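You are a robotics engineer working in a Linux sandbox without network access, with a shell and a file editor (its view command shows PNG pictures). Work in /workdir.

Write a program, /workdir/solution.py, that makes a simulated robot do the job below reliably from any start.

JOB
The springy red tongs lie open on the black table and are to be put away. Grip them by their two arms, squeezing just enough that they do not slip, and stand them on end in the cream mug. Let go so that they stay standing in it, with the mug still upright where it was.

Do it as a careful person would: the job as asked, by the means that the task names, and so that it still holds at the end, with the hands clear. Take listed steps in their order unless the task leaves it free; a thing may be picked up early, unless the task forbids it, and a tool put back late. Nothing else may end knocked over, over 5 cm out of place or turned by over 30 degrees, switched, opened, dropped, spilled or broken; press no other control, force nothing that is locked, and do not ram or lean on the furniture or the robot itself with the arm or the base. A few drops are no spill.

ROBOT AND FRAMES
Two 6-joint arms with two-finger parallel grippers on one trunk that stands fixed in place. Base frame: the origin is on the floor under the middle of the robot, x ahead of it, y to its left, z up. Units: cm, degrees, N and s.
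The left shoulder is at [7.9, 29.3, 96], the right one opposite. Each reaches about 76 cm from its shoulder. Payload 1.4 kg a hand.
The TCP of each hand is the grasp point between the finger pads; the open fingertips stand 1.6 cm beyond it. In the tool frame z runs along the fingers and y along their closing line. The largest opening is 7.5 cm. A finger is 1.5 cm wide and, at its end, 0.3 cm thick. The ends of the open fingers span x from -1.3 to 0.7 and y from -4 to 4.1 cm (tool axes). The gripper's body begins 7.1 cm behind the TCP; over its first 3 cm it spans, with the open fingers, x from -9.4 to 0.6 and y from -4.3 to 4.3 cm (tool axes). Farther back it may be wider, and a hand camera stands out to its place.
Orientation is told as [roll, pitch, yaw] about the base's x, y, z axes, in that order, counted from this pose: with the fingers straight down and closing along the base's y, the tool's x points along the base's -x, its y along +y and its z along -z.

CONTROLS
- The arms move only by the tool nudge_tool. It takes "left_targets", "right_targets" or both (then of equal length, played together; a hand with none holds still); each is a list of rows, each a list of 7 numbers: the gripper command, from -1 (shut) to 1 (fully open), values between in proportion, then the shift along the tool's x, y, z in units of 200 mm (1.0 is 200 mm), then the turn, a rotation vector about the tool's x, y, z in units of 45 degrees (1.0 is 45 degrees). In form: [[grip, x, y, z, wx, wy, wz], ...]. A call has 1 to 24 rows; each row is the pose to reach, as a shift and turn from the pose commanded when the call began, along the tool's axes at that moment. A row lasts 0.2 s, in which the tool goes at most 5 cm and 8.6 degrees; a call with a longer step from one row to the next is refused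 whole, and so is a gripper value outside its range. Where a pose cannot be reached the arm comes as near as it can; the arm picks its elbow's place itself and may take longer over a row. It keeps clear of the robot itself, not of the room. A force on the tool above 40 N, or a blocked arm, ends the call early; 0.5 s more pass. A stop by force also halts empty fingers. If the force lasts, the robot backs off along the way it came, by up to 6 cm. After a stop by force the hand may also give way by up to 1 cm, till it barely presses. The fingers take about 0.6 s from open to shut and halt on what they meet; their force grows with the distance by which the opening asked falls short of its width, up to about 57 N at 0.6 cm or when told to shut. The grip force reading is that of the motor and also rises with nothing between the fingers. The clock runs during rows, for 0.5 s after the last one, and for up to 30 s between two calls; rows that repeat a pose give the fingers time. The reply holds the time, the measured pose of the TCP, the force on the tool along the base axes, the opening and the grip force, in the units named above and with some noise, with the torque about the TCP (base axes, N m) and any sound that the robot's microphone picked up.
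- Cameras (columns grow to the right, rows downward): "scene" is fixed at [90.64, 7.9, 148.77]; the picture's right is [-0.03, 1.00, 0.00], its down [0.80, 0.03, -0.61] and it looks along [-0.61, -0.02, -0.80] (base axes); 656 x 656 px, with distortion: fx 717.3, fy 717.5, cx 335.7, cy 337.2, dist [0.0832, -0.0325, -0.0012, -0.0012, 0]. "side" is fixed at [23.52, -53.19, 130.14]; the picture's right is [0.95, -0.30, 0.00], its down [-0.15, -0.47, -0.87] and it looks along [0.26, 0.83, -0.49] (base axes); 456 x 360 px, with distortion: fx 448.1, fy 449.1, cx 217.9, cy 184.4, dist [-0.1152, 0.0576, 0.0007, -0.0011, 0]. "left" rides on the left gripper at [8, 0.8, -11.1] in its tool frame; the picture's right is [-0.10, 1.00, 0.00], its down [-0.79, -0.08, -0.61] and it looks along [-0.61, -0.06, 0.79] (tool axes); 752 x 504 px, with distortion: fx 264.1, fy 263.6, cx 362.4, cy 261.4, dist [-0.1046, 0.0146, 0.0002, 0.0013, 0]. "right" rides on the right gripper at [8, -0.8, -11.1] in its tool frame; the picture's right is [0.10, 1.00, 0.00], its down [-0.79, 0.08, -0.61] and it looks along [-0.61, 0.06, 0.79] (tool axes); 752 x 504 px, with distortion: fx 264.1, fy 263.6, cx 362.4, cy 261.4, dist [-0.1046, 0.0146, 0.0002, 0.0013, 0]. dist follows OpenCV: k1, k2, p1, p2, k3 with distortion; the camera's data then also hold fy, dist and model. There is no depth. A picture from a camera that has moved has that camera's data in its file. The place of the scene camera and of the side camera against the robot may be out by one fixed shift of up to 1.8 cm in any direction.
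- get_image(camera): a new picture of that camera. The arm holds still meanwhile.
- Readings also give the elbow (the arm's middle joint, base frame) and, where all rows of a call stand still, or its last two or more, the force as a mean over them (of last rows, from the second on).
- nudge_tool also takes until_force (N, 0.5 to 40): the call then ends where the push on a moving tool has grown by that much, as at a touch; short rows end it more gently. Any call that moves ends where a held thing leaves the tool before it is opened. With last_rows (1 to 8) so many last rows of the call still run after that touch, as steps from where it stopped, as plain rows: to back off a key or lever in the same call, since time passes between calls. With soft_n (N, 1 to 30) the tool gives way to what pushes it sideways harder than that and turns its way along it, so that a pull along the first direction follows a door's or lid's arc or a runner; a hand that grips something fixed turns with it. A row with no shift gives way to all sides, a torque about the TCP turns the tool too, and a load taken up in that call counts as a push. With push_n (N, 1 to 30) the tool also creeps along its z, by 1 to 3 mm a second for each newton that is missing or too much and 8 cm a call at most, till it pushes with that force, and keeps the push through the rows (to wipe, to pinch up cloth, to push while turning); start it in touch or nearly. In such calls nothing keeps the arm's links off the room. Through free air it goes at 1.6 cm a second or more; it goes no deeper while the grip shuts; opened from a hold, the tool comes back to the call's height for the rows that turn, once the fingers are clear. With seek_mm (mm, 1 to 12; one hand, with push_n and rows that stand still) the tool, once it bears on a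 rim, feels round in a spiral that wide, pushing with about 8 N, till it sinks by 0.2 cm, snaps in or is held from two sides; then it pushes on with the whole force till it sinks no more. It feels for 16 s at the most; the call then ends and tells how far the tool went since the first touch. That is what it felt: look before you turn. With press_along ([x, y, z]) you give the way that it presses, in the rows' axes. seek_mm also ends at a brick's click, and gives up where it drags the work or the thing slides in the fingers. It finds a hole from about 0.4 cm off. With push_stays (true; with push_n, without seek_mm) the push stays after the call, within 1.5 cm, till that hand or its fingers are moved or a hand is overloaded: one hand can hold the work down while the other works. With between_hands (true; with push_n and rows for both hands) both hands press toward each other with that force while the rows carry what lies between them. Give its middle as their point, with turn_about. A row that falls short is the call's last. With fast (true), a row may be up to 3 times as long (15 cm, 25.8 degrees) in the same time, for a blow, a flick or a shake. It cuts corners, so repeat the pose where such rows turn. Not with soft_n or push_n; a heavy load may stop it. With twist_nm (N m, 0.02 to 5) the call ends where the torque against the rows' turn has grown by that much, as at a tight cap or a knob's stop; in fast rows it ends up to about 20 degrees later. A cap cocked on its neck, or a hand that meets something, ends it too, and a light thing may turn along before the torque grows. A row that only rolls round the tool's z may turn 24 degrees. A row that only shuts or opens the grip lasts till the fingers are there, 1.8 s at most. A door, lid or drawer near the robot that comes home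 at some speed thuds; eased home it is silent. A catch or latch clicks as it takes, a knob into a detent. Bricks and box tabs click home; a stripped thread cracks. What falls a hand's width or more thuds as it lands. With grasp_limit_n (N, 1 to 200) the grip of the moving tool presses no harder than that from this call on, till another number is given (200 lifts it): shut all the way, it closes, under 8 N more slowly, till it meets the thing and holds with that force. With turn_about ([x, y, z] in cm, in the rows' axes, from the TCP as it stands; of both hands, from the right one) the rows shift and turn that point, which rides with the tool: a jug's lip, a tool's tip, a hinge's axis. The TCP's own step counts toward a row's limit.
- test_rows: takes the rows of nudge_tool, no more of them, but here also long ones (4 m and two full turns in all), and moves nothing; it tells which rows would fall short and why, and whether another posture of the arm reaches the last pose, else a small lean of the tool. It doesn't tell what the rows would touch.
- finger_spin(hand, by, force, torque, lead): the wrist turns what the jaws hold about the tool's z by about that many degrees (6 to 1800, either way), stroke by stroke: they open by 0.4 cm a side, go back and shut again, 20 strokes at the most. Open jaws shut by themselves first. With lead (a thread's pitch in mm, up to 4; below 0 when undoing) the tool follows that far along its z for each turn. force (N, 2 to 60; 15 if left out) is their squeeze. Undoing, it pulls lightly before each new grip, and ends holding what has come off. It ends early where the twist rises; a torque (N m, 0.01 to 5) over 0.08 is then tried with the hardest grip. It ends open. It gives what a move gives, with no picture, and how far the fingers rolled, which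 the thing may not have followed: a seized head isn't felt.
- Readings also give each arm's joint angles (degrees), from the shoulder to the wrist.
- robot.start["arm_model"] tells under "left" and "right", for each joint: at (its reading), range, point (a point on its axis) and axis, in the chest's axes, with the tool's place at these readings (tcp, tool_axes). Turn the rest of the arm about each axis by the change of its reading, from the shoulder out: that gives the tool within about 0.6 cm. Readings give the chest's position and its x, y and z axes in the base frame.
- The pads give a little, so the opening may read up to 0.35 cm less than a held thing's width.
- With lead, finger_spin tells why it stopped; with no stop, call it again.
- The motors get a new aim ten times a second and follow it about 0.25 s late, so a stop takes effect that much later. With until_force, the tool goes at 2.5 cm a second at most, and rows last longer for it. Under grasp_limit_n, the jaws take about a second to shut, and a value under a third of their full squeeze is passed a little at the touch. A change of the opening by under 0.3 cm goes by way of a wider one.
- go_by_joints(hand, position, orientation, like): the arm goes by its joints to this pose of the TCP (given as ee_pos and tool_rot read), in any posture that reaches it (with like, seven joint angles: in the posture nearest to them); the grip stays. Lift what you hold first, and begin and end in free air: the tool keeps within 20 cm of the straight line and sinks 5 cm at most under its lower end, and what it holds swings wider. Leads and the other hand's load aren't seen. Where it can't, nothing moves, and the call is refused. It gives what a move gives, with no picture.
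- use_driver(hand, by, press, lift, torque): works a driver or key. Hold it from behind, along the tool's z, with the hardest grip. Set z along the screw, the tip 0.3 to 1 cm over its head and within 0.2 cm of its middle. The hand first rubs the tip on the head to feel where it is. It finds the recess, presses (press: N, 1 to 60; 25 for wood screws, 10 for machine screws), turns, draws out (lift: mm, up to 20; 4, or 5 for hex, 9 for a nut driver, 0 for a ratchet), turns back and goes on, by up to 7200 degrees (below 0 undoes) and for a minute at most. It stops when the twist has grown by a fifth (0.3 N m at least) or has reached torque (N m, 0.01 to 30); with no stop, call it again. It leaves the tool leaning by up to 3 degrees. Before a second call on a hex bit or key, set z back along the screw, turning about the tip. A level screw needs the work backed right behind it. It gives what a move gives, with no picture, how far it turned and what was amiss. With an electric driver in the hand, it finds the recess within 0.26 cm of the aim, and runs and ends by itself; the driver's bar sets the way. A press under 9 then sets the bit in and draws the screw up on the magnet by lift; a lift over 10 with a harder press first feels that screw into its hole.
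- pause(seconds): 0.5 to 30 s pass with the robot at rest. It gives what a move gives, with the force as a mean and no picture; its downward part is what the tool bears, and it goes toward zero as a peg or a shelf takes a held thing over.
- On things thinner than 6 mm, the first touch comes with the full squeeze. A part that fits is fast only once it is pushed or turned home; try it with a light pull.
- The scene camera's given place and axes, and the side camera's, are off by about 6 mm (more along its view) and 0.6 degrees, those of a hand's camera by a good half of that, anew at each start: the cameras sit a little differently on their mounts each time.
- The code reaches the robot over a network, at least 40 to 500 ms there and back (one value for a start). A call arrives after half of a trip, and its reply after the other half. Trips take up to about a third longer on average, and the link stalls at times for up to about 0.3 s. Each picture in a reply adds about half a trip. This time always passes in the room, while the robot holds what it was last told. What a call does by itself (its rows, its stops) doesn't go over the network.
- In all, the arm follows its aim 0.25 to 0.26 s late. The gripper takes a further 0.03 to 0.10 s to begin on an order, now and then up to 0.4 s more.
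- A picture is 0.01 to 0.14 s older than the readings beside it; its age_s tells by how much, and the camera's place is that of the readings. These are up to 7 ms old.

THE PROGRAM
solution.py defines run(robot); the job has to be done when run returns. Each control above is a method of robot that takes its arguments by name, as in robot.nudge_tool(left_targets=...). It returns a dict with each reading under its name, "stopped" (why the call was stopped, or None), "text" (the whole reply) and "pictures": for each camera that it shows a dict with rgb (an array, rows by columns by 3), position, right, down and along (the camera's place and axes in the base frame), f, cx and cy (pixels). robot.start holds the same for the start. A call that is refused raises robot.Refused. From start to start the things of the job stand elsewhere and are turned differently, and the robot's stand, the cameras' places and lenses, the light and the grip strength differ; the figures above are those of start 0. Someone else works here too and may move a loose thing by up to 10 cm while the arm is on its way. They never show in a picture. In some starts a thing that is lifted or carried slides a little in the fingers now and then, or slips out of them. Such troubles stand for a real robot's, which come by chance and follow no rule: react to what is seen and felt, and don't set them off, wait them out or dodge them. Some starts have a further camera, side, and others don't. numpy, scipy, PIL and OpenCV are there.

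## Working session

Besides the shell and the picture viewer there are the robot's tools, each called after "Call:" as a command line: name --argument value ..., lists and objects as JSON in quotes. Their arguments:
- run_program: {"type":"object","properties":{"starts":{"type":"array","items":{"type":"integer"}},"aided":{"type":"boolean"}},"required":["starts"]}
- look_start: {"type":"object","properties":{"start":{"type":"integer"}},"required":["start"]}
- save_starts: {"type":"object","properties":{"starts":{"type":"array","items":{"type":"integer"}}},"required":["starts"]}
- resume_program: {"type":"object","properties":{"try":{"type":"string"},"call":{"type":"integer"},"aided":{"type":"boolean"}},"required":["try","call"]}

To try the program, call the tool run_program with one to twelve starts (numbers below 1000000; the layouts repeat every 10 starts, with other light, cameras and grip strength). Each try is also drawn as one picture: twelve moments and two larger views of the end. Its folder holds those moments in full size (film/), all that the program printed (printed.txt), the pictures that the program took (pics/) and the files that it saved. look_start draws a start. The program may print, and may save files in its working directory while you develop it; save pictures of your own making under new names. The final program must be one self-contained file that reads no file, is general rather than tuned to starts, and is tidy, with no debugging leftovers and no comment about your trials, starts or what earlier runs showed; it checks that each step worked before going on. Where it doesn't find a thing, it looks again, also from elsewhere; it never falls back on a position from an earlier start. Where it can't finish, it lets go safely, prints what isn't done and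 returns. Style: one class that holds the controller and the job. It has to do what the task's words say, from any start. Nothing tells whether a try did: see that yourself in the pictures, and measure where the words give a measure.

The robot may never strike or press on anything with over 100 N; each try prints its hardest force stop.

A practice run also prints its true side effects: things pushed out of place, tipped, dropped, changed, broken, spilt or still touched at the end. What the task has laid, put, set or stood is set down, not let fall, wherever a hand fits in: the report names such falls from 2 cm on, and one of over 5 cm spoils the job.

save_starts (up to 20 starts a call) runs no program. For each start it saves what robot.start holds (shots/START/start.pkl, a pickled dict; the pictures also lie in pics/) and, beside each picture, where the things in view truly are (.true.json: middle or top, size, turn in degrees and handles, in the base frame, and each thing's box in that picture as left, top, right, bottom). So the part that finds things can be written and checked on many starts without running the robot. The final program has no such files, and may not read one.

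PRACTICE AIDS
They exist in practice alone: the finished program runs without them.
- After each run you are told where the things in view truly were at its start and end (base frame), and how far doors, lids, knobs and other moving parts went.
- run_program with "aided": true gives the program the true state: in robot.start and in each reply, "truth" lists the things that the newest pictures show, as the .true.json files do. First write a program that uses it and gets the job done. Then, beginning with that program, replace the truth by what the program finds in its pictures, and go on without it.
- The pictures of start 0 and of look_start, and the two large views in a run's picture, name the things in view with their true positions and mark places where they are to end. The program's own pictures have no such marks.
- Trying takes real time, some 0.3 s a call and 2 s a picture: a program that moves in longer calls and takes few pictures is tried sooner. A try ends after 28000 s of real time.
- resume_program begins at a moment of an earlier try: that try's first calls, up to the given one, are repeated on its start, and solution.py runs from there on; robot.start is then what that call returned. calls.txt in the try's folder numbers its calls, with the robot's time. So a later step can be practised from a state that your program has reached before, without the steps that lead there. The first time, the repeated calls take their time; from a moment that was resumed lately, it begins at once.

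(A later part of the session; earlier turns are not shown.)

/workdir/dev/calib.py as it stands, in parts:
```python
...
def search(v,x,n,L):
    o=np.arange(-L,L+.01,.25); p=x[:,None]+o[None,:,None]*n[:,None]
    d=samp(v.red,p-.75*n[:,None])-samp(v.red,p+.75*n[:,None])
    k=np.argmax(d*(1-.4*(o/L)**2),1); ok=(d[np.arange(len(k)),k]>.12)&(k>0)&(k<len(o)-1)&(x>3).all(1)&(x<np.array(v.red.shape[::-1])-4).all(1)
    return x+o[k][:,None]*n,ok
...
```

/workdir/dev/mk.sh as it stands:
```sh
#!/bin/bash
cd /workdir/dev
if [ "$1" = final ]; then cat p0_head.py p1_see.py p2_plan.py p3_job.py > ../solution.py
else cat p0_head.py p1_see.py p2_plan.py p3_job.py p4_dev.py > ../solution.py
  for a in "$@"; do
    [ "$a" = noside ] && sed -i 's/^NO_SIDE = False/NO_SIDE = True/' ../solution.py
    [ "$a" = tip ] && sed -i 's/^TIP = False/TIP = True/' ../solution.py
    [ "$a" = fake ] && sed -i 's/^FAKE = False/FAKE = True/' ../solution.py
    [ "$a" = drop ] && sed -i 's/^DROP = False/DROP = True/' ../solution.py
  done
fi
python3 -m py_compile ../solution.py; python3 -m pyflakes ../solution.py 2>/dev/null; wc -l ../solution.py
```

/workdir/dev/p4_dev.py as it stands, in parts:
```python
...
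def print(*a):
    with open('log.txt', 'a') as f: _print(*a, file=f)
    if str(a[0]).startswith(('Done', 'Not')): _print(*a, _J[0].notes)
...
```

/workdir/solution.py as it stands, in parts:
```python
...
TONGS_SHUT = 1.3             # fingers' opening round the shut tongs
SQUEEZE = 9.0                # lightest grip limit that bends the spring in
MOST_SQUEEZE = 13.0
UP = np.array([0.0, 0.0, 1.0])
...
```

```bash
cd /workdir && for f in $(ls runs/*/log.txt); do s=$(grep -m1 "over #" $f | sed 's/.*ht \([0-9.]*\) aside \([0-9.]*\) tilt \([0-9.]*\).*/\1 \2 \3/' | cut -c1-30); echo "$(dirname $f | cut -d/ -f2) $s"; done | awk '$4>11 || $3>2.5' | head -60; ls runs/*/log.txt | wc -l; cat $(ls runs/023_*/log.txt | head -1)
```

```text
008_start11 13.24 6.24 6.4
008_start12 14.27 5.17 3.0
008_start4 13.80 5.77 11.4
008_start6 14.83 6.14 10.6
008_start8 15.35 4.13 9.5
008_start9 18.39 5.72 11.1
010_start14 13.63 3.34 5.3
010_start7 15.03 5.34 23.1
011_start16 15.65 5.99 30.7
011_start19 16.15 5.92 24.6
011_start22 14.87 3.71 26.1
011_start29 16.39 3.32 23.9
013_start40    over #38: none 4  | T h[52.
013_start41    over #28: none 4  | T h[57.
013_start43    over #37: sh [0.01 0.14 0.4
013_start44    over #43: none 4  | T h[53.
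013_start45    over #56: none 4  | T h[72.
013_start46    over #32: none 4  | T h[54.
013_start48    over #30: none 4  | T h[46.
013_start49    over #40: none 4  | T h[53.
014_start43    over #51: none 3  | T h[44.
014_start45    over #49: none 4  | T h[58.
014_start46    over #39: none 4  | T h[42.
014_start51    over #37: none 4  | T h[43.
014_start52    over #42: none 4  | T h[63.
014_start53    over #37: none 3  | T h[47.
014_start54    over #52: none 3  | T h[61.
014_start57    over #50: none 3  | T h[54.
014_start58    over #37: none 3  | T h[60.
017_start75    over #201: none 4  | T h[78
022_start62 14.60 7.93 19.2
022_start65 13.25 5.13 6.6
022_start80 12.97 6.37 5.5
022_start81 14.92 6.46 21.3
022_start83 15.74 3.32 30.8
022_start86 14.15 10.54 7.0
022_start89 15.59 7.64 1.9
022_start90 13.08 9.03 4.3
022_start97 13.66 6.57 5.8
022_start98 14.22 5.10 5.7
023_start68    over #35: none 1  | T h[48.
023_start74 12.52 15.23 7.8
023_start80 15.09 1.36 11.2
102
survey #3 t0 -> True op [7.5, 7.53] gf [0.0, 0.1]
   plan ('left', [1, 5, 5], True, 2.0)
   lying #9: h [46.9  13.21 77.5 ] yaw -158.4 one 0 sh 0.97 143 err [-0.01 -0.01 -0.03 -0.45 -1.08  0.11]  | T h[46.6, 13.6, 77.5] yaw -158.0 tilt 0 z[76.0, 79.0] M [40.96 -2.26] tilt 0 rel [ 5.64 15.86]
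approach #9 t10 -> ok op [6.6, 7.53] gf [0.0, 0.0]
      reach #12 x3 z 81.6 miss [-0.01 -0.06 -0.28] lead [-0.17 -0.07 -0.12] F [5.0, -0.5, 1.2] op 6.6
   lying #13: h [54.62 10.77 77.5 ] yaw -153.3 one 0 sh 0.76 114 err [ 0.    0.    0.08 -0.49  0.68  0.13]  | T h[54.7, 11.3, 77.5] yaw -152.0 tilt 0 z[76.0, 79.0] M [40.96 -2.26] tilt 0 rel [13.74 13.56]
straddle #13 t17 -> None op [6.6, 7.53] gf [0.2, 0.2]
      reach #14 x1 z 88.9 miss [-0.37 -0.07 -0.93] lead [ 0.2 -0.   0.8] F [1.2, -1.3, -3.1] op 6.6
pick_up #14 t21 -> False op [6.6, 7.53] gf [0.0, 0.0]
survey #17 t21 -> True op [6.6, 7.53] gf [0.0, 0.0]
   plan ('left', [1, 0, 10], True, 4.0)
   lying #22: h [54.91 11.07 77.5 ] yaw -153.0 one 0 sh 0.97 145 err [-0.    0.   -0.07 -0.44  0.51 -0.02]  | T h[54.7, 11.3, 77.5] yaw -152.0 tilt 0 z[76.0, 79.0] M [40.96 -2.26] tilt 0 rel [13.74 13.56]
approach #22 t29 -> ok op [6.22, 7.53] gf [0.1, 0.1]
      reach #25 x3 z 81.7 miss [-0.2   0.01 -0.64] lead [ 0.15 -0.14  0.55] F [-1.4, 0.5, 0.0] op 6.22
   lying #26: h [54.75 10.83 77.5 ] yaw -153.2 one 0 sh 0.97 144 err [ 0.    0.   -0.05 -0.13  0.9   0.03]  | T h[54.7, 11.3, 77.5] yaw -152.0 tilt 0 z[76.0, 79.0] M [40.96 -2.26] tilt 0 rel [13.74 13.56]
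      reach #29 x3 z 78.6 miss [ 0.   -0.02 -0.33] lead [-0.11 -0.07 -0.06] F [-4.6, 1.7, 0.6] op 6.22
   lying #30: h [54.78 10.82 77.5 ] yaw -153.1 one 0 sh 0.90 129 err [-0.    0.    0.01 -0.39  0.62 -0.01]  | T h[54.7, 11.3, 77.5] yaw -152.0 tilt 0 z[76.0, 79.0] M [40.96 -2.26] tilt 0 rel [13.74 13.56]
straddle #30 t42 -> ok op [6.22, 7.53] gf [0.0, 0.0]
      reach #33 x2 z 77.9 miss [0.02 0.02 0.11] lead [-0.2  -0.04 -0.88] F [-1.9, 0.6, 2.5] op 4.22
      shut 9.0 49.7 1.53 6.1 [-2.0, 0.0, 2.6] [53.21 10.11 77.99]
      shut 9.0 51.2 1.53 6.1 [-1.6, 0.2, 2.7] [53.21 10.11 77.99]
      shut 10.0 52.7 1.53 6.1 [-1.1, 1.2, 3.1] [53.21 10.11 77.99]
      shut 11.0 54.7 1.37 6.5 [-1.6, 0.5, 2.0] [53.22 10.11 77.99]
      shut 11.0 56.2 1.37 7.1 [-1.5, 1.1, 2.6] [53.22 10.11 77.98]
shut #38 t56 -> None op [1.37, 7.53] gf [7.1, 0.0]
      reach #39 x1 z 88.8 miss [-0.58 -0.   -2.34] lead [ 0.4  -0.01  1.52] F [-8.6, 1.7, -4.3] op 1.37
pick_up #39 t59 -> True op [1.37, 7.53] gf [7.1, 0.1]
watch #47 t75 -> None op [1.37, 7.53] gf [6.9, 0.0]
carry_to_mug #47 t75 -> ok op [1.37, 7.53] gf [6.9, 0.0]
   over #49: sh [0.36 0.36] two 0 ht 14.53 aside 0.61 tilt 9.4 ERR [-0.02 -0.2  -0.01]  | T h[43.7, -3.2, 102.9] yaw 80.0 tilt 81 z[90.1, 111.0] M [40.96 -2.26] tilt 0 rel [ 2.74 -0.94]
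watch #50 t83 -> None op [1.37, 7.53] gf [6.3, 0.0]
   over #51: sh [0.35 0.39 0.76] two 1 ht 14.41 aside 0.72 tilt 9.6 ERR [-0.11 -0.26  0.23]  | T h[43.7, -3.2, 102.9] yaw 80.0 tilt 81 z[90.1, 111.0] M [40.96 -2.26] tilt 0 rel [ 2.74 -0.94]
      reach #53 x2 z 90.5 miss [ 0.02 -0.05 -0.15] lead [ 0.11 -0.23  0.78] F [0.3, -1.0, -0.7] op 1.37
   over #55: sh [0.3  0.39] two 1 ht 2.83 aside 0.42 tilt 8.9 ERR [-0.01 -0.32  0.09]  | T h[42.3, -3.4, 91.3] yaw 69.0 tilt 82 z[78.4, 99.4] M [40.96 -2.26] tilt 0 rel [ 1.34 -1.14]
      reach #56 x1 z 88.3 miss [-0.12  0.02  0.29] lead [ 0.23 -0.24  0.49] F [-0.6, 0.0, 1.5] op 1.37
   over #58: sh [0.29 0.38] two 1 ht 1.22 aside 0.45 tilt 8.2 ERR [ 0.11 -0.31  0.09]  | T h[42.2, -3.2, 89.6] yaw 66.0 tilt 83 z[76.7, 97.7] M [40.96 -2.26] tilt 0 rel [ 1.24 -0.94]
      reach #59 x1 z 88.2 miss [-0.05 -0.13  0.28] lead [ 0.27 -0.11  0.21] F [-1.3, 0.6, 1.7] op 1.38
   over #61: sh [0.29 0.38] two 1 ht 1.26 aside 0.45 tilt 8.4 ERR [ 0.13 -0.31  0.11]  | T h[42.3, -3.2, 89.6] yaw 70.0 tilt 82 z[76.6, 97.6] M [40.96 -2.26] tilt 0 rel [ 1.34 -0.94]
lower_into_mug #61 t102 -> ok op [1.38, 7.53] gf [7.4, 0.0]
      reach #64 x1 z 90.1 miss [ 0.1  -0.22 -0.28] lead [0.04 0.11 0.39] F [3.0, -3.1, -6.0] op 7.5
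   over #69: sh [0.47 0.47 0.63] two 1 ht 0.66 aside 0.07 tilt 0.1 ERR [ 0.06 -0.04 -0.13]  | T h[41.0, -2.3, 89.2] yaw 97.0 tilt 90 z[76.7, 97.1] M [40.96 -2.16] tilt 0 rel [ 0.04 -0.14]
stand_in_mug #69 t122 -> True op [7.5, 7.53] gf [0.0, 0.0]
Done: the tongs stand in the mug.
mounts [array([ 0.1,  0. , -0.3]), array([-0.1, -0.1,  0.4])]
```

```bash
cd /workdir/dev && ./mk.sh
```

```text
1384 ../solution.py
```

Call:
run_program --starts '[1101,1106,1107,20310,330313]' --aided true

```text
start 1101: the program ran to its end; ended at 114 s after 95 calls; force stops 0; side effects: none; picture: runs/026_start1101/film.png
truly, at the start (base frame, cm): tongs middle [58.2, 11.5, 77.5], turned 173.0 degrees; mug middle [58.0, -6.9, 80.7], turned -149.0 degrees; leaf crumb middle [66.5, 17.0, 76.1], turned 30.0 degrees; small screw lid middle [66.0, -19.0, 76.7], turned -90.0 degrees; leaf crumb middle [70.0, 7.0, 76.1], turned -80.0 degrees
truly, at the end (base frame, cm): tongs middle [58.8, -6.8, 86.9], turned -124.0 degrees; used mug top [59.5, -6.0, 76.7], turned -149.0 degrees; mug middle [58.0, -6.9, 80.7], turned -149.0 degrees
truly, parts that move: scale tare button slides from 0 (shut) to 2 (open) mm: -0 at the start, -0 to -0 on the way, -0 at the end; scale power button slides from 0 (shut) to 2 (open) mm: -0 at the start, -0 to -0 on the way, -0 at the end; syrup pump slides from 0 (shut) to 13 (open) mm: -0 at the start, -0 to -0 on the way, -0 at the end
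Done: the tongs stand in the mug. ['10:1.33/8.4N', 'b0 tip0.62', 'lay_down', '11:1.33/10.6N', 'b0 tip0.53', 'watch', 'watch']

start 1106: the program ran to its end; ended at 169 s after 118 calls; force stops 0; side effects: none; picture: runs/026_start1106/film.png
truly, at the start (base frame, cm): tongs middle [54.1, 16.0, 77.5], turned 144.0 degrees; used mug top [57.5, 0.3, 76.7], turned -51.0 degrees; mug middle [58.6, -1.1, 80.7], turned -51.0 degrees; small screw lid middle [71.0, -14.0, 76.7], turned -90.0 degrees
truly, at the end (base frame, cm): tongs middle [57.0, -0.6, 86.9], turned 61.0 degrees; used mug top [57.5, 0.3, 76.7], turned -52.0 degrees
truly, parts that move: syrup pump slides from 0 (shut) to 13 (open) mm: -0 at the start, -0 to -0 on the way, -0 at the end; scale tare button slides from 0 (shut) to 2 (open) mm: -0 at the start, -0 to -0 on the way, -0 at the end; scale power button slides from 0 (shut) to 2 (open) mm: -0 at the start, -0 to -0 on the way, -0 at the end
Done: the tongs stand in the mug. ['straddle', 'pick_up', '11:1.3/6.8N', 'b10 tip0.98', 'lay_down', '11:1.39/7.2N', 'b0 tip0.60', 'watch']

start 1107: the program ran to its end; ended at 86 s after 63 calls; force stops 0; side effects: none; picture: runs/026_start1107/film.png
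truly, at the start (base frame, cm): tongs middle [44.9, 11.7, 77.5], turned -158.0 degrees; used mug top [40.9, -2.3, 76.7], turned -129.0 degrees; mug middle [39.8, -3.7, 80.7], turned -129.0 degrees
truly, at the end (base frame, cm): tongs middle [40.3, -2.7, 87.1], turned -148.0 degrees; used mug top [40.9, -2.3, 76.7], turned -129.0 degrees; mug middle [39.8, -3.7, 80.7], turned -129.0 degrees; small screw lid middle [66.0, -19.0, 76.7], turned -90.0 degrees
truly, parts that move: scale tare button slides from 0 (shut) to 2 (open) mm: -0 at the start, -0 to -0 on the way, -0 at the end; scale power button slides from 0 (shut) to 2 (open) mm: -0 at the start, -0 to -0 on the way, -0 at the end
Done: the tongs stand in the mug. ['10:1.3/6.4N', 'b5 tip0.58', 'watch']

start 20310: the program ran to its end; ended at 65 s after 51 calls; force stops 0; side effects: none; picture: runs/026_start20310/film.png
truly, at the start (base frame, cm): tongs middle [45.7, 6.9, 77.5], turned 53.0 degrees; used mug top [65.8, 4.1, 76.7], turned -97.0 degrees; mug middle [65.6, 2.3, 80.7], turned -97.0 degrees; leaf crumb middle [71.5, 22.0, 76.1], turned 30.0 degrees; stalk end middle [70.2, 29.8, 76.1], turned 60.0 degrees; small screw lid middle [71.0, -14.0, 76.7], turned -90.0 degrees; leaf crumb middle [75.0, 12.0, 76.1], turned -80.0 degrees
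truly, at the end (base frame, cm): tongs middle [65.2, 3.2, 86.9], turned 124.0 degrees; used mug top [65.8, 4.1, 76.7], turned -97.0 degrees
truly, parts that move: scale tare button slides from 0 (shut) to 2 (open) mm: -0 at the start, -0 to -0 on the way, -0 at the end; scale power button slides from 0 (shut) to 2 (open) mm: -0 at the start, -0 to -0 on the way, -0 at the end; syrup pump slides from 0 (shut) to 13 (open) mm: -0 at the start, -0 to -0 on the way, -0 at the end
Done: the tongs stand in the mug. ['10:1.31/11.3N', 'b0 tip0.84', 'watch']

start 330313: the program ran to its end; ended at 101 s after 66 calls; force stops 0; side effects: none; picture: runs/026_start330313/film.png
truly, at the start (base frame, cm): tongs middle [50.5, 13.2, 77.5], turned 48.0 degrees; used mug top [63.1, -7.3, 76.7], turned 160.0 degrees; mug middle [61.4, -6.7, 80.7], turned 160.0 degrees
truly, at the end (base frame, cm): tongs middle [62.5, -8.3, 86.9], turned -28.0 degrees; used mug top [63.1, -7.4, 76.7], turned 160.0 degrees
truly, parts that move: scale tare button slides from 0 (shut) to 2 (open) mm: -0 at the start, -0 to -0 on the way, -0 at the end; syrup pump slides from 0 (shut) to 13 (open) mm: -0 at the start, -0 to -0 on the way, -0 at the end
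Done: the tongs stand in the mug. ['11:1.34/10.8N', 'b0 tip0.47', 'watch']
```

```bash
cd /workdir && sed -i 's/^SQUEEZE = 9.0/SQUEEZE = 20.0/; s/^MOST_SQUEEZE = 13.0/MOST_SQUEEZE = 22.0/' solution.py && grep -n "^SQUEEZE\|^MOST_SQ" solution.py
```

```text
23:SQUEEZE = 20.0                # lightest grip limit that bends the spring in
24:MOST_SQUEEZE = 22.0
```

Call:
run_program --starts '[1101,1106,1107,20310,330313]' --aided true

```text
start 1101: the program ran to its end; ended at 109 s after 88 calls; force stops 0; side effects: none; picture: runs/027_start1101/film.png
truly, at the start (base frame, cm): tongs middle [58.2, 11.5, 77.5], turned 173.0 degrees; mug middle [58.0, -6.9, 80.7], turned -149.0 degrees; leaf crumb middle [66.5, 17.0, 76.1], turned 30.0 degrees; small screw lid middle [66.0, -19.0, 76.7], turned -90.0 degrees; leaf crumb middle [70.0, 7.0, 76.1], turned -80.0 degrees
truly, at the end (base frame, cm): tongs middle [58.8, -6.8, 87.0], turned -130.0 degrees; used mug top [59.5, -6.1, 76.7], turned -149.0 degrees; mug middle [57.9, -7.0, 80.7], turned -149.0 degrees; small screw lid middle [66.0, -19.0, 76.7], turned -90.0 degrees
truly, parts that move: scale tare button slides from 0 (shut) to 2 (open) mm: -0 at the start, -0 to -0 on the way, -0 at the end; scale power button slides from 0 (shut) to 2 (open) mm: -0 at the start, -0 to -0 on the way, -0 at the end; syrup pump slides from 0 (shut) to 13 (open) mm: -0 at the start, -0 to -0 on the way, -0 at the end
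Done: the tongs stand in the mug. ['20:1.31/16.9N', 'b0 tip0.43', 'lay_down', '20:1.3/16.3N', 'b0 tip0.56', 'watch', 'watch']

start 1106: the program ran to its end; ended at 129 s after 91 calls; force stops 0; side effects: none; picture: runs/027_start1106/film.png
truly, at the start (base frame, cm): tongs middle [54.1, 16.0, 77.5], turned 144.0 degrees; used mug top [57.5, 0.3, 76.7], turned -51.0 degrees; mug middle [58.6, -1.1, 80.7], turned -51.0 degrees; small screw lid middle [71.0, -14.0, 76.7], turned -90.0 degrees
truly, at the end (base frame, cm): tongs middle [56.9, -0.7, 86.9], turned 107.0 degrees; used mug top [57.5, 0.3, 76.7], turned -51.0 degrees
truly, parts that move: scale tare button slides from 0 (shut) to 2 (open) mm: -0 at the start, -0 to -0 on the way, -0 at the end; syrup pump slides from 0 (shut) to 13 (open) mm: -0 at the start, -0 to -0 on the way, -0 at the end; scale power button slides from 0 (shut) to 2 (open) mm: -0 at the start, -0 to -0 on the way, -0 at the end
Done: the tongs stand in the mug. ['20:1.29/19.5N', 'b0 tip0.46', 'lay_down', '20:1.29/19.8N', 'b0 tip0.39', 'watch']

start 1107: the program ran to its end; ended at 73 s after 54 calls; force stops 0; side effects: none; picture: runs/027_start1107/film.png
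truly, at the start (base frame, cm): tongs middle [44.9, 11.7, 77.5], turned -158.0 degrees; used mug top [40.9, -2.3, 76.7], turned -129.0 degrees; mug middle [39.8, -3.7, 80.7], turned -129.0 degrees
truly, at the end (base frame, cm): tongs middle [39.9, -2.7, 86.9], turned 73.0 degrees; used mug top [40.9, -2.3, 76.7], turned -129.0 degrees; mug middle [39.8, -3.7, 80.7], turned -129.0 degrees; small screw lid middle [66.0, -19.0, 76.7], turned -90.0 degrees
truly, parts that move: scale tare button slides from 0 (shut) to 2 (open) mm: -0 at the start, -0 to -0 on the way, -0 at the end; scale power button slides from 0 (shut) to 2 (open) mm: -0 at the start, -0 to -0 on the way, -0 at the end
Done: the tongs stand in the mug. ['20:1.26/16.0N', 'b5 tip0.64', 'watch']

start 20310: the program ran to its end; ended at 132 s after 107 calls; force stops 0; side effects: none; picture: runs/027_start20310/film.png
truly, at the start (base frame, cm): tongs middle [45.7, 6.9, 77.5], turned 53.0 degrees; used mug top [65.8, 4.1, 76.7], turned -97.0 degrees; mug middle [65.6, 2.3, 80.7], turned -97.0 degrees; leaf crumb middle [71.5, 22.0, 76.1], turned 30.0 degrees; stalk end middle [70.2, 29.8, 76.1], turned 60.0 degrees; small screw lid middle [71.0, -14.0, 76.7], turned -90.0 degrees; leaf crumb middle [75.0, 12.0, 76.1], turned -80.0 degrees
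truly, at the end (base frame, cm): tongs middle [65.2, 3.1, 86.9], turned 118.0 degrees; used mug top [65.8, 4.1, 76.7], turned -97.0 degrees
truly, parts that move: scale tare button slides from 0 (shut) to 2 (open) mm: -0 at the start, -0 to -0 on the way, -0 at the end; scale power button slides from 0 (shut) to 2 (open) mm: -0 at the start, -0 to -0 on the way, -0 at the end; syrup pump slides from 0 (shut) to 13 (open) mm: -0 at the start, -0 to -0 on the way, -0 at the end
Done: the tongs stand in the mug. ['straddle', 'pick_up', '20:1.27/16.9N', 'b0 tip0.40', 'lay_down', '20:1.32/15.9N', 'b0 tip0.36', 'watch']

start 330313: the program ran to its end; ended at 88 s after 56 calls; force stops 0; side effects: none; picture: runs/027_start330313/film.png
truly, at the start (base frame, cm): tongs middle [50.5, 13.2, 77.5], turned 48.0 degrees; used mug top [63.1, -7.3, 76.7], turned 160.0 degrees; mug middle [61.4, -6.7, 80.7], turned 160.0 degrees
truly, at the end (base frame, cm): tongs middle [62.5, -8.2, 86.9], turned -16.0 degrees; used mug top [63.1, -7.3, 76.7], turned 160.0 degrees
truly, parts that move: scale tare button slides from 0 (shut) to 2 (open) mm: -0 at the start, -0 to -0 on the way, -0 at the end; scale power button slides from 0 (shut) to 2 (open) mm: -0 at the start, -0 to -0 on the way, -0 at the end; syrup pump slides from 0 (shut) to 13 (open) mm: -0 at the start, -0 to -0 on the way, -0 at the end
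Done: the tongs stand in the mug. ['20:1.33/16.4N', 'b0 tip0.66', 'watch']
```

```bash
cd /workdir && cp dev/final_v1.py solution.py && md5sum solution.py && for d in runs/026_* runs/027_*; do echo "== $d"; grep -E "plan |^shut|over #" $d/log.txt | sed -e 's/sh \[[^]]*\] two . //' -e 's/ M \[.*//' -e 's/  */ /g' | cut -c1-150 | head -9; done
```

```text
c20360bd010d76da2e3cadc8578a8577  solution.py
== runs/026_start1101
 plan ('left', [1, -25, 0], False, 5.4)
shut #23 t27 -> None op [1.33, 7.51] gf [8.4, 0.0]
 plan ('left', [1, 10, 0], True, 1.2)
shut #61 t71 -> None op [1.33, 7.51] gf [10.6, 0.1]
 over #75: ht 13.92 aside 0.95 tilt 2.4 ERR [-0.12 -0.19 0.02] | T h[59.7, -5.2, 102.6] yaw 63.0 tilt 89 z[89.8, 110.6]
 over #77: ht 13.87 aside 0.58 tilt 1.3 ERR [-0.03 -0.02 -0.01] | T h[59.7, -5.2, 102.5] yaw 63.0 tilt 89 z[89.7, 110.5]
 over #82: ht 3.05 aside 0.41 tilt 0.8 ERR [ 0.04 0.02 -0.08] | T h[59.9, -5.5, 91.6] yaw 48.0 tilt 90 z[78.8, 99.6]
 over #86: ht 0.92 aside 0.50 tilt 1.0 ERR [ 0.03 0.16 -0.09] | T h[60.1, -5.2, 89.5] yaw 53.0 tilt 90 z[76.7, 97.5]
 over #95: ht 0.66 aside 0.40 tilt 1.0 ERR [ 0.05 0.27 -0.02] | T h[59.5, -6.0, 89.2] yaw -124.0 tilt 90 z[76.7, 97.2]
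== runs/026_start1106
 plan ('left', [1, -15, 0], False, 4.6)
 plan ('left', [1, -35, 10], False, 7.6)
shut #43 t55 -> None op [1.3, 7.5] gf [6.8, 0.0]
 plan ('left', [1, 10, 0], True, 1.2)
shut #80 t108 -> None op [1.39, 7.5] gf [7.2, 0.0]
 over #94: ht 15.95 aside 6.42 tilt 33.1 ERR [-0.07 -0.02 -0.2 ] | T h[57.8, 1.7, 102.7] yaw -16.0 tilt 123 z[91.1, 110.2]
 over #99: ht 12.53 aside 0.48 tilt 3.6 ERR [-0.1 -0.06 -0.18] | T h[57.6, 1.1, 101.2] yaw 29.0 tilt 94 z[88.4, 109.3]
 over #105: ht 2.73 aside 0.08 tilt 3.8 ERR [-0.08 -0.04 -0.18] | T h[57.4, 1.4, 91.4] yaw 31.0 tilt 94 z[78.5, 99.4]
 over #109: ht 1.17 aside 0.23 tilt 3.4 ERR [-0.03 0.02 -0.23] | T h[57.5, 1.4, 89.8] yaw 31.0 tilt 94 z[76.9, 97.9]
== runs/026_start1107
 plan ('left', [1, 5, 5], True, 2.1)
shut #26 t29 -> None op [1.3, 7.51] gf [6.4, 0.1]
 over #40: ht 14.53 aside 4.58 tilt 17.3 ERR [-0.36 0.64 0.34] | T h[43.3, -1.8, 102.8] yaw -50.0 tilt 109 z[90.3, 110.8]
 over #45: ht 12.59 aside 0.64 tilt 2.5 ERR [-0.09 -0.07 0.17] | T h[41.1, -2.3, 101.3] yaw 24.0 tilt 92 z[88.4, 109.3]
 over #50: ht 3.13 aside 0.42 tilt 0.6 ERR [-0.08 -0.33 0.17] | T h[41.7, -1.8, 91.8] yaw 34.0 tilt 90 z[79.0, 99.8]
 over #54: ht 0.89 aside 0.24 tilt 0.7 ERR [-0.11 -0.34 0.06] | T h[41.9, -1.7, 89.6] yaw 35.0 tilt 90 z[76.7, 97.5]
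 over #63: ht 0.70 aside 0.03 tilt 1.9 ERR [-0.01 0. 0.01] | T h[41.3, -2.0, 89.3] yaw -148.0 tilt 90 z[76.8, 97.3]
== runs/026_start20310
 plan ('left', [1, 10, 0], True, 1.3)
shut #20 t26 -> None op [1.31, 7.49] gf [11.3, 0.1]
 over #34: ht 13.26 aside 0.56 tilt 4.1 ERR [-0.03 -0.03 -0.06] | T h[66.1, 4.5, 101.9] yaw 81.0 tilt 87 z[89.1, 110.0]
 over #38: ht 2.97 aside 0.11 tilt 0.6 ERR [ 0.06 -0.1 -0.05] | T h[66.4, 5.1, 91.5] yaw 59.0 tilt 90 z[78.8, 99.5]
 over #42: ht 0.97 aside 0.30 tilt 1.5 ERR [ 0.04 -0.14 -0.14] | T h[66.3, 5.0, 89.5] yaw 56.0 tilt 90 z[76.7, 97.4]
 over #51: ht 0.91 aside 0.51 tilt 1.4 ERR [ 0.3 -0.1 0.02] | T h[65.7, 4.1, 89.2] yaw 124.0 tilt 90 z[76.7, 97.1]
== runs/026_start330313
 plan ('left', [1, 15, 0], True, 1.7)
shut #24 t37 -> None op [1.34, 7.48] gf [10.8, 0.1]
 over #38: ht 13.24 aside 1.86 tilt 3.7 ERR [-0.12 -0.16 -0.12] | T h[63.0, -5.5, 101.9] yaw 96.0 tilt 87 z[89.1, 110.0]
 over #43: ht 12.56 aside 0.11 tilt 0.2 ERR [-0.14 -0.16 -0.14] | T h[63.8, -6.5, 101.3] yaw 53.0 tilt 90 z[88.5, 109.3]
 over #49: ht 3.02 aside 0.24 tilt 0.4 ERR [ 0.12 -0.17 0. ] | T h[63.5, -6.4, 91.5] yaw 57.0 tilt 90 z[78.7, 99.5]
 over #53: ht 1.65 aside 0.45 tilt 1.7 ERR [ 0.24 -0.14 -0.16] | T h[63.9, -6.5, 90.0] yaw 47.0 tilt 91 z[77.3, 98.0]
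 over #57: ht 1.01 aside 0.31 tilt 0.3 ERR [ 0.2 -0.13 0.1 ] | T h[63.8, -6.4, 89.4] yaw 54.0 tilt 90 z[76.7, 97.4]
 over #66: ht 0.61 aside 0.45 tilt 1.0 ERR [0. 0.01 0.22] | T h[63.1, -7.4, 89.2] yaw -28.0 tilt 90 z[76.7, 97.1]
== runs/027_start1101
 plan ('left', [1, -25, 0], False, 5.4)
shut #18 t22 -> None op [1.31, 7.51] gf [16.9, 0.1]
 plan ('left', [1, 10, 0], True, 1.2)
shut #54 t66 -> None op [1.3, 7.51] gf [16.3, 0.0]
 over #68: ht 13.80 aside 1.02 tilt 1.8 ERR [-0.14 -0.36 -0.01] | T h[59.6, -4.8, 102.5] yaw 64.0 tilt 89 z[89.7, 110.5]
 over #70: ht 13.83 aside 0.93 tilt 1.4 ERR [-0.06 -0.01 -0.03] | T h[59.5, -4.9, 102.5] yaw 64.0 tilt 89 z[89.7, 110.5]
 over #75: ht 3.00 aside 0.40 tilt 1.0 ERR [ 0.09 0.06 -0.07] | T h[59.9, -5.5, 91.5] yaw 47.0 tilt 90 z[78.8, 99.5]
 over #79: ht 0.95 aside 0.60 tilt 1.1 ERR [ 0.06 0.11 -0.1 ] | T h[60.2, -5.1, 89.5] yaw 54.0 tilt 89 z[76.7, 97.5]
 over #88: ht 0.61 aside 0.52 tilt 1.0 ERR [0.01 0.19 0.03] | T h[59.5, -5.9, 89.2] yaw -130.0 tilt 90 z[76.7, 97.2]
== runs/027_start1106
 plan ('left', [1, -15, 0], False, 4.6)
shut #19 t26 -> None op [1.29, 7.5] gf [19.5, 0.1]
 plan ('left', [1, 10, 0], True, 1.2)
shut #53 t73 -> None op [1.29, 7.5] gf [19.8, 0.1]
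 over #67: ht 14.02 aside 1.53 tilt 3.6 ERR [-0.06 -0.13 -0.16] | T h[57.7, 1.8, 102.7] yaw 67.0 tilt 89 z[89.8, 110.7]
 over #72: ht 12.59 aside 0.06 tilt 0.2 ERR [-0.01 -0.11 -0.17] | T h[58.0, 1.1, 101.2] yaw 58.0 tilt 90 z[88.4, 109.2]
 over #78: ht 2.78 aside 0.39 tilt 0.9 ERR [-0.04 -0.12 -0.08] | T h[57.8, 1.0, 91.4] yaw 60.0 tilt 90 z[78.6, 99.4]
 over #82: ht 0.91 aside 0.33 tilt 0.8 ERR [ 0. -0.03 -0.24] | T h[58.0, 1.1, 89.5] yaw 65.0 tilt 89 z[76.7, 97.5]
 over #91: ht 0.70 aside 0.08 tilt 0.2 ERR [ 0.1 -0.02 -0.04] | T h[57.5, 0.3, 89.2] yaw 107.0 tilt 90 z[76.7, 97.1]
== runs/027_start1107
 plan ('left', [1, 5, 5], True, 2.1)
shut #22 t24 -> None op [1.26, 7.51] gf [16.0, 0.1]
 over #36: ht 14.32 aside 1.00 tilt 6.8 ERR [-0.03 -0.21 0.04] | T h[43.3, -1.7, 102.8] yaw 72.0 tilt 84 z[90.0, 110.9]
 over #41: ht 2.81 aside 0.59 tilt 4.3 ERR [-0.13 -0.5 0.04] | T h[42.1, -2.3, 91.5] yaw 48.0 tilt 86 z[78.6, 99.5]
 over #45: ht 0.83 aside 0.31 tilt 4.2 ERR [-0.11 -0.4 0.04] | T h[42.2, -2.4, 89.5] yaw 47.0 tilt 86 z[76.6, 97.6]
 over #54: ht 0.65 aside 0.04 tilt 0.3 ERR [ 0.05 -0.02 -0.03] | T h[40.9, -2.3, 89.2] yaw 73.0 tilt 90 z[76.7, 97.1]
== runs/027_start20310
 plan ('left', [1, 10, 0], True, 1.3)
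 plan ('left', [-1, 5, 0], False, 4.0)
shut #33 t40 -> None op [1.27, 7.49] gf [16.9, 0.1]
 plan ('left', [1, 10, 0], True, 1.2)
shut #69 t88 -> None op [1.32, 7.49] gf [15.9, 0.0]
 over #83: ht 12.76 aside 1.38 tilt 5.0 ERR [-0.06 -0.06 -0.14] | T h[65.9, 5.0, 101.4] yaw 91.0 tilt 86 z[88.5, 109.5]
 over #89: ht 12.11 aside 0.43 tilt 0.9 ERR [ 0. -0.07 -0.15] | T h[66.1, 4.8, 100.7] yaw 59.0 tilt 90 z[88.0, 108.7]
 over #94: ht 3.20 aside 0.08 tilt 0.5 ERR [ 0.1 -0.09 -0.13] | T h[66.3, 5.0, 91.7] yaw 53.0 tilt 91 z[78.9, 99.7]
 over #98: ht 0.96 aside 0.11 tilt 0.7 ERR [ 0.15 -0.12 -0.11] | T h[66.3, 5.0, 89.4] yaw 55.0 tilt 90 z[76.7, 97.4]
== runs/027_start330313
 plan ('left', [1, 15, 0], True, 1.7)
shut #20 t32 -> None op [1.33, 7.48] gf [16.4, 0.0]
 over #34: ht 13.31 aside 1.59 tilt 3.4 ERR [-0.14 -0.08 -0.07] | T h[63.1, -5.7, 102.0] yaw 94.0 tilt 87 z[89.2, 110.0]
 over #39: ht 12.18 aside 0.32 tilt 0.5 ERR [-0.12 -0.13 -0.1 ] | T h[63.9, -6.2, 100.9] yaw 59.0 tilt 90 z[88.2, 108.9]
 over #43: ht 3.28 aside 0.23 tilt 0.3 ERR [ 0.09 -0.15 0.05] | T h[63.7, -6.4, 91.8] yaw 60.0 tilt 90 z[79.0, 99.7]
 over #47: ht 1.08 aside 0.13 tilt 0.4 ERR [ 0.18 -0.09 0.06] | T h[63.4, -6.6, 89.5] yaw 54.0 tilt 90 z[76.7, 97.4]
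 over #56: ht 0.66 aside 0.23 tilt 0.4 ERR [ 0.06 -0.09 0.16] | T h[63.1, -7.3, 89.2] yaw -16.0 tilt 90 z[76.7, 97.1]
```

```bash
cd /workdir && cat > /tmp/tab.py <<'EOF'
import glob,re,sys
rows=[]
for f in sorted(glob.glob('runs/*/log.txt')):
    if len(sys.argv)>1 and f.split('/')[1][:3]<sys.argv[1]: continue
    src=open(f.replace('log.txt','solution.py')).read()
    if 'DROP = True' in src or 'TIP = True' in src: continue
    gf=None;lim=None
    for l in open(f):
        m=re.search(r"plan \('(\w+)', \[(.*?)\], (\w+)",l)
        if m: hand,grip=m[1],m[2]
        m=re.match(r"\s+shut ([\d.]+) ",l)
        if m: lim=float(m[1])
        m=re.match(r"(shut|pick_up|carry_to_mug) #.* op \[(.*?)\] gf \[(.*?)\]",l)
        if m:
            k=hand=='right'
            if m[1]=='shut': gf=[]; op=float(m[2].split(',')[k])
            if gf is not None: gf.append(float(m[3].split(',')[k]))
        m=re.search(r"over #.*ht ([\d.]+) aside ([\d.]+) tilt ([\d.]+).* T h.* tilt (\d+) z",l)
        if m and gf:
            rows.append((round(sum(gf)/len(gf),1),gf,lim,op,grip,float(m[3]),int(m[4]),f.split('/')[1])); gf=None
for r in sorted(rows): print(*r, '<<<' if r[6]>97 else '')
EOF
python3 /tmp/tab.py
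```

```text
5.4 [5.8, 5.1, 5.4] 9.0 1.6 1, 10, 0 2.8 88 010_start11 
5.8 [5.8, 5.7, 5.9] 9.0 1.61 1, 10, 0 2.9 92 011_start21 
5.8 [6.0, 5.6, 5.7] 9.0 1.58 1, 10, -5 5.2 85 010_start10 
5.9 [6.3, 5.5, 5.9] 9.0 1.59 1, 5, 5 7.5 85 011_start28 
6.0 [5.9, 6.3, 5.9] 9.0 1.6 1, 10, -5 5.1 85 011_start20 
6.0 [5.9, 6.4, 5.6] 9.0 1.96 1, 0, -20 5.3 94 010_start14 
6.0 [6.1, 5.8, 6.2] 9.0 1.58 1, 10, 0 3.6 87 010_start13 
6.2 [6.2, 6.2, 6.3] 9.0 1.53 1, 10, 0 5.7 85 011_start23 
6.3 [5.7, 6.7, 6.4] 9.0 1.85 1, 15, 0 24.6 117 011_start19 <<<
6.3 [5.9, 6.5, 6.5] 9.0 1.53 1, 10, 0 2.6 88 011_start26 
6.3 [6.4, 6.0, 6.5] 9.0 1.55 1, 5, 5 6.8 85 011_start27 
6.5 [5.6, 7.1, 6.8] 9.0 1.73 1, 10, 0 30.7 120 011_start16 <<<
6.5 [6.0, 6.8, 6.7] 10.0 1.36 1, 5, -20 30.8 121 022_start83 <<<
6.5 [7.0, 6.6, 5.8] 9.0 1.74 1, 0, -20 9.8 81 011_start24 
6.6 [6.0, 6.7, 7.1] 9.0 1.67 1, 15, 0 26.1 115 011_start22 <<<
6.6 [6.0, 6.7, 7.1] 11.0 1.44 1, 0, 15 6.9 84 011_start25 
6.8 [5.5, 7.7, 7.3] 9.0 1.66 1, 15, 0 23.9 114 011_start29 <<<
6.8 [6.1, 7.1, 7.2] 9.0 1.82 1, 5, 5 23.1 113 010_start7 <<<
6.8 [6.8, 6.6, 6.9] 10.0 1.37 1, 10, 0 4.4 86 012_start30 
6.9 [6.7, 6.9, 7.2] 9.0 1.49 1, 0, 15 7.3 84 010_start15 
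6.9 [6.8, 7.1, 6.9] 11.0 1.33 1, 10, 0 21.3 113 022_start81 <<<
7.0 [6.4, 7.1, 7.4] 10.0 1.3 1, 5, 5 17.3 109 026_start1107 <<<
7.0 [7.0, 7.1, 6.9] 10.0 1.4 1, 10, 0 4.3 87 022_start90 
7.0 [7.1, 7.1, 6.9] 11.0 1.37 1, 0, 10 9.4 81 023_start67 
7.0 [7.2, 7.2, 6.6] 10.0 1.37 1, 15, 10 2.5 92 021_start75 
7.0 [7.3, 7.0, 6.6] 10.0 1.34 1, 5, 5 5.3 85 012_start28 
7.2 [7.2, 7.1, 7.3] 11.0 1.39 1, 10, 0 33.1 123 026_start1106 <<<
7.2 [7.4, 6.9, 7.2] 11.0 1.32 1, 10, -5 19.2 109 022_start62 <<<
7.2 [7.9, 6.9, 6.7] 10.0 1.42 1, 10, 0 11.4 79 008_start4 
7.3 [7.1, 7.1, 7.7] 10.0 1.3 1, 0, 20 3.1 89 020_start92 
7.4 [7.1, 7.8, 7.4] 10.0 1.33 1, 25, 5 11.2 101 023_start80 <<<
8.1 [8.3, 8.1, 7.9] 12.0 1.32 1, 10, 0 7.0 85 022_start86 
8.2 [8.1, 8.0, 8.4] 11.0 1.3 1, 0, -20 7.7 83 012_start34 
8.4 [8.2, 8.5, 8.5] 10.0 1.29 1, 0, -20 6.5 83 020_start84 
9.0 [9.1, 9.1, 8.9] 12.0 1.3 1, 10, 0 3.0 87 008_start12 
9.6 [6.6, 11.0, 11.3] 11.0 1.37 1, 0, -20 7.8 82 023_start74 
9.7 [9.8, 9.6, 9.6] 11.0 1.31 1, 15, 0 2.8 91 012_start19 
9.8 [9.7, 10.0, 9.7] 12.0 1.29 1, 10, 0 2.3 89 023_start96 
9.8 [10.1, 9.5, 9.9] 13.0 1.28 1, 10, 0 5.5 86 022_start80 
9.9 [6.7, 11.3, 11.7] 11.0 1.37 1, 0, 15 6.3 84 020_start95 
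9.9 [9.6, 9.7, 10.3] 10.0 1.31 1, 0, 15 6.0 84 012_start35 
9.9 [10.3, 9.6, 9.7] 12.0 1.31 1, 10, 0 3.6 89 012_start16 
10.1 [9.4, 10.4, 10.4] 11.0 1.33 1, 5, 5 5.7 84 022_start98 
10.1 [10.2, 10.1, 9.9] 11.0 1.28 1, 15, 0 1.9 90 022_start89 
10.2 [10.3, 10.3, 10.0] 13.0 1.31 1, 0, 15 5.8 85 020_start85 
10.2 [10.4, 10.3, 10.0] 11.0 1.3 1, 15, 5 4.4 85 020_start82 
10.3 [10.1, 10.5, 10.3] 11.0 1.3 1, 15, 0 4.2 87 012_start33 
10.5 [10.5, 10.4, 10.6] 11.0 1.29 1, 5, 5 4.3 85 023_start68 
10.5 [10.6, 10.2, 10.7] 11.0 1.33 1, 10, 0 2.4 89 026_start1101 
10.7 [10.8, 10.7, 10.7] 11.0 1.33 1, 0, -20 7.0 84 020_start94 
10.9 [10.8, 11.0, 10.9] 11.0 1.34 1, 15, 0 3.7 87 026_start330313 
11.1 [10.7, 11.1, 11.4] 12.0 1.31 1, 5, -10 5.7 86 023_start90 
11.1 [10.7, 11.1, 11.5] 11.0 1.3 1, 5, 5 5.8 84 022_start97 
11.1 [11.5, 10.4, 11.4] 10.0 1.29 1, 10, 0 1.8 88 023_start71 
11.2 [11.3, 11.4, 10.8] 12.0 1.32 1, 15, 0 10.6 79 008_start6 
11.2 [11.5, 11.1, 11.1] 11.0 1.3 1, 10, -5 1.2 90 020_start88 
11.5 [11.0, 11.9, 11.6] 9.0 1.31 1, 5, 5 9.5 80 008_start8 
11.5 [11.3, 11.6, 11.5] 10.0 1.31 1, 10, 0 4.1 87 026_start20310 
11.5 [11.7, 11.3, 11.4] 11.0 1.3 1, 0, -10 5.2 84 023_start93 
11.7 [11.5, 11.7, 12.0] 12.0 1.3 1, 10, 0 6.4 84 008_start11 
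11.7 [12.0, 11.5, 11.6] 10.0 1.31 1, 5, 5 5.3 85 012_start7 
12.3 [12.3, 12.4, 12.3] 12.0 1.32 1, 0, 15 6.6 84 022_start65 
12.4 [12.5, 12.5, 12.3] 12.0 1.28 1, 10, 0 2.6 92 008_start10 
12.5 [12.6, 12.7, 12.2] 9.0 1.34 1, 0, 15 6.6 84 012_start25 
12.7 [12.6, 12.5, 13.0] 9.0 1.3 1, 15, 0 3.7 91 023_start99 
12.7 [15.2, 11.9, 11.1] 15.0 1.44 1, 0, 20 4.9 85 012_start22 
13.6 [13.2, 13.6, 14.0] 11.0 1.29 1, 15, 0 3.0 91 012_start29 
14.7 [14.8, 14.4, 14.9] 12.0 1.33 1, 10, 0 1.8 89 012_start31 
14.8 [14.8, 15.1, 14.4] 11.0 1.31 1, 10, 0 2.2 88 023_start91 
15.1 [15.0, 14.8, 15.4] 11.0 1.33 1, 5, 5 5.2 85 020_start87 
15.9 [16.1, 16.1, 15.5] 13.0 1.28 1, 15, 0 11.1 79 008_start9 
16.0 [16.0, 16.1, 15.9] 20.0 1.26 1, 5, 5 6.8 84 027_start1107 
16.3 [16.3, 16.7, 16.0] 20.0 1.3 1, 10, 0 1.8 89 027_start1101 
16.3 [16.4, 16.5, 16.0] 20.0 1.33 1, 15, 0 3.4 87 027_start330313 
16.4 [15.9, 15.7, 17.5] 20.0 1.32 1, 10, 0 5.0 86 027_start20310 
19.7 [19.8, 19.3, 20.0] 20.0 1.29 1, 10, 0 3.6 89 027_start1106 
```

```bash
cd /workdir && for f in runs/02[0236]_*/log.txt; do grep -E "^ +shut |^shut" $f | awk '{ if ($1=="shut" && $2 ~ /^#/) printf("| "); else printf("%d:%s/%s ", $2,$4,$5) } END {print ""}'; done | cut -c1-220 | head -40; grep -n "squeeze\|SQUEEZE" dev/p[0-3]*.py
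```

```text
9:1.59/5.7 9:1.59/5.8 10:1.59/6.5 11:1.3/10.1 11:1.3/10.4 | 
9:1.52/5.9 9:1.52/5.6 10:1.29/8.2 10:1.29/8.2 | 
9:2.67/4.4 9:2.67/5.1 10:2.21/6.4 10:2.2/5.9 11:2.04/7.0 11:2.04/7.5 12:1.88/6.9 12:1.81/7.5 13:1.31/10.7 13:1.31/10.3 | 
9:1.5/6.6 9:1.5/6.8 10:1.5/6.3 11:1.33/15.2 11:1.33/15.0 | 
9:1.62/5.8 9:1.62/5.9 10:1.38/7.3 10:1.38/7.4 | 9:1.53/7.5 9:1.52/6.5 10:1.52/5.9 11:1.3/11.1 11:1.3/11.5 | 
9:2.28/5.7 9:2.28/6.0 10:1.62/5.9 10:1.3/6.9 10:1.3/7.1 | 
9:2.16/5.4 9:2.16/6.2 10:1.43/6.4 10:1.43/6.3 11:1.33/10.8 11:1.33/10.8 | 
9:2.08/6.7 9:2.08/6.6 10:2.08/6.8 11:1.37/6.6 11:1.37/6.7 | 
9:2.58/6.5 9:2.58/6.1 10:2.09/7.2 10:2.08/6.9 11:2.08/6.9 12:1.42/5.8 12:1.29/10.8 12:1.29/10.6 | 9:1.94/5.8 9:1.94/5.6 10:1.46/5.9 10:1.46/6.4 11:1.32/7.1 11:1.32/7.4 | 
9:2.41/5.6 9:2.08/6.8 9:2.08/6.9 10:2.13/6.8 11:2.13/6.9 12:1.32/12.2 12:1.32/12.3 | 
9:1.61/5.7 9:1.61/5.4 10:1.54/7.0 11:1.54/7.1 12:1.47/7.4 13:1.28/10.0 13:1.28/10.1 | 
9:1.34/6.5 9:1.34/6.8 | 9:1.54/6.7 9:1.54/6.3 10:1.54/6.3 11:1.33/7.3 11:1.33/6.8 | 
9:2.3/5.4 9:2.3/5.7 10:1.36/6.9 10:1.36/6.0 | 
9:1.99/5.2 9:1.99/6.0 10:1.72/5.9 10:1.72/6.2 11:1.36/6.9 11:1.36/7.3 | 9:1.81/5.5 9:1.81/5.6 10:1.48/7.4 10:1.48/7.3 11:1.48/7.0 12:1.32/7.9 12:1.32/8.3 | 
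9:1.68/5.6 9:1.68/6.1 10:1.33/6.8 10:1.34/6.7 | 9:1.47/6.0 9:1.47/6.3 10:1.47/6.4 11:1.28/10.4 11:1.28/10.2 | 
9:1.9/6.1 9:1.9/6.2 10:1.4/7.3 10:1.4/7.0 | 
9:1.55/6.4 9:1.55/7.0 10:1.55/6.7 11:1.3/11.5 11:1.3/10.7 | 
9:1.59/6.3 9:1.59/6.0 10:1.59/6.5 11:1.33/9.8 11:1.33/9.4 | 
9:1.53/6.1 9:1.53/6.1 10:1.53/6.1 11:1.37/6.5 11:1.37/7.1 | 
9:1.53/6.3 9:1.53/6.4 10:1.53/6.3 11:1.29/10.2 11:1.29/10.5 | 
9:1.64/5.5 9:1.64/5.3 10:1.31/7.9 10:1.31/8.4 | 9:1.6/6.2 9:1.6/5.9 10:1.3/27.4 10:1.29/11.5 | 
9:2.12/6.6 9:2.12/6.2 10:2.12/6.7 11:1.38/7.5 11:1.37/6.6 | 
9:1.98/5.3 9:1.98/5.3 10:1.33/7.7 10:1.33/7.1 | 
9:1.43/6.1 9:1.43/6.6 10:1.42/6.5 11:1.42/6.7 12:1.31/10.2 12:1.31/10.7 | 
9:1.91/5.6 9:1.91/5.2 10:1.33/7.2 10:1.33/6.4 | 9:1.49/6.4 9:1.49/6.4 10:1.49/6.6 11:1.31/15.1 11:1.31/14.8 | 
9:1.51/6.1 9:1.51/6.4 10:1.51/6.5 11:1.3/11.4 11:1.3/11.7 | 
9:1.55/6.0 9:1.55/5.9 10:1.32/9.1 10:1.32/8.7 | 9:1.65/5.4 9:1.71/5.6 10:1.47/6.6 10:1.47/6.6 11:1.42/7.1 12:1.29/9.7 12:1.29/9.7 | 
9:1.88/5.3 9:1.9/5.6 10:1.42/6.6 10:1.42/7.4 11:1.42/6.8 12:1.32/10.2 12:1.32/9.8 | 9:1.65/5.2 9:1.3/12.3 9:1.3/12.6 | 
9:1.62/5.9 9:1.62/6.3 10:1.33/8.7 10:1.33/8.4 | 9:1.81/5.3 9:1.81/5.5 10:1.52/6.7 10:1.52/6.7 11:1.33/10.3 11:1.33/10.6 | 
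9:1.76/5.7 9:1.76/5.4 10:1.5/6.1 10:1.5/6.1 11:1.3/7.0 11:1.3/6.8 | 9:1.59/5.4 9:1.59/6.5 10:1.59/6.0 11:1.39/7.4 11:1.39/7.2 | 
9:1.57/5.6 9:1.57/5.7 10:1.3/7.3 10:1.3/6.4 | 
9:1.6/5.7 9:1.6/5.7 10:1.31/11.0 10:1.31/11.3 | 
9:1.81/5.9 9:1.81/5.6 10:1.52/6.2 10:1.52/6.6 11:1.34/11.1 11:1.34/10.8 | 
dev/p0_head.py:20:TONGS_OPEN = 6.6             # angle of each arm when nothing squeezes them
dev/p0_head.py:23:SQUEEZE = 9.0                # lightest grip limit that bends the spring in
dev/p0_head.py:24:MOST_SQUEEZE = 13.0
dev/p3_job.py:24:        self.squeeze = SQUEEZE
dev/p3_job.py:112:        squeeze = self.squeeze
dev/p3_job.py:115:            self.play(hand, [self.aim[hand]] * 3, [0.0] * 3, grasp_limit_n=squeeze)
dev/p3_job.py:118:                if opening < TONGS_SHUT + 0.1 or squeeze >= MOST_SQUEEZE:
dev/p3_job.py:120:                squeeze += 1.0
dev/p3_job.py:123:        """Whether the fingers are as far apart as the squeezed tongs are wide."""
dev/p3_job.py:279:        """The tongs have slipped out: back away from where they may be, and squeeze harder next time."""
dev/p3_job.py:280:        hand, self.squeeze = self.held.hand, min(self.squeeze + 2, MOST_SQUEEZE)
```

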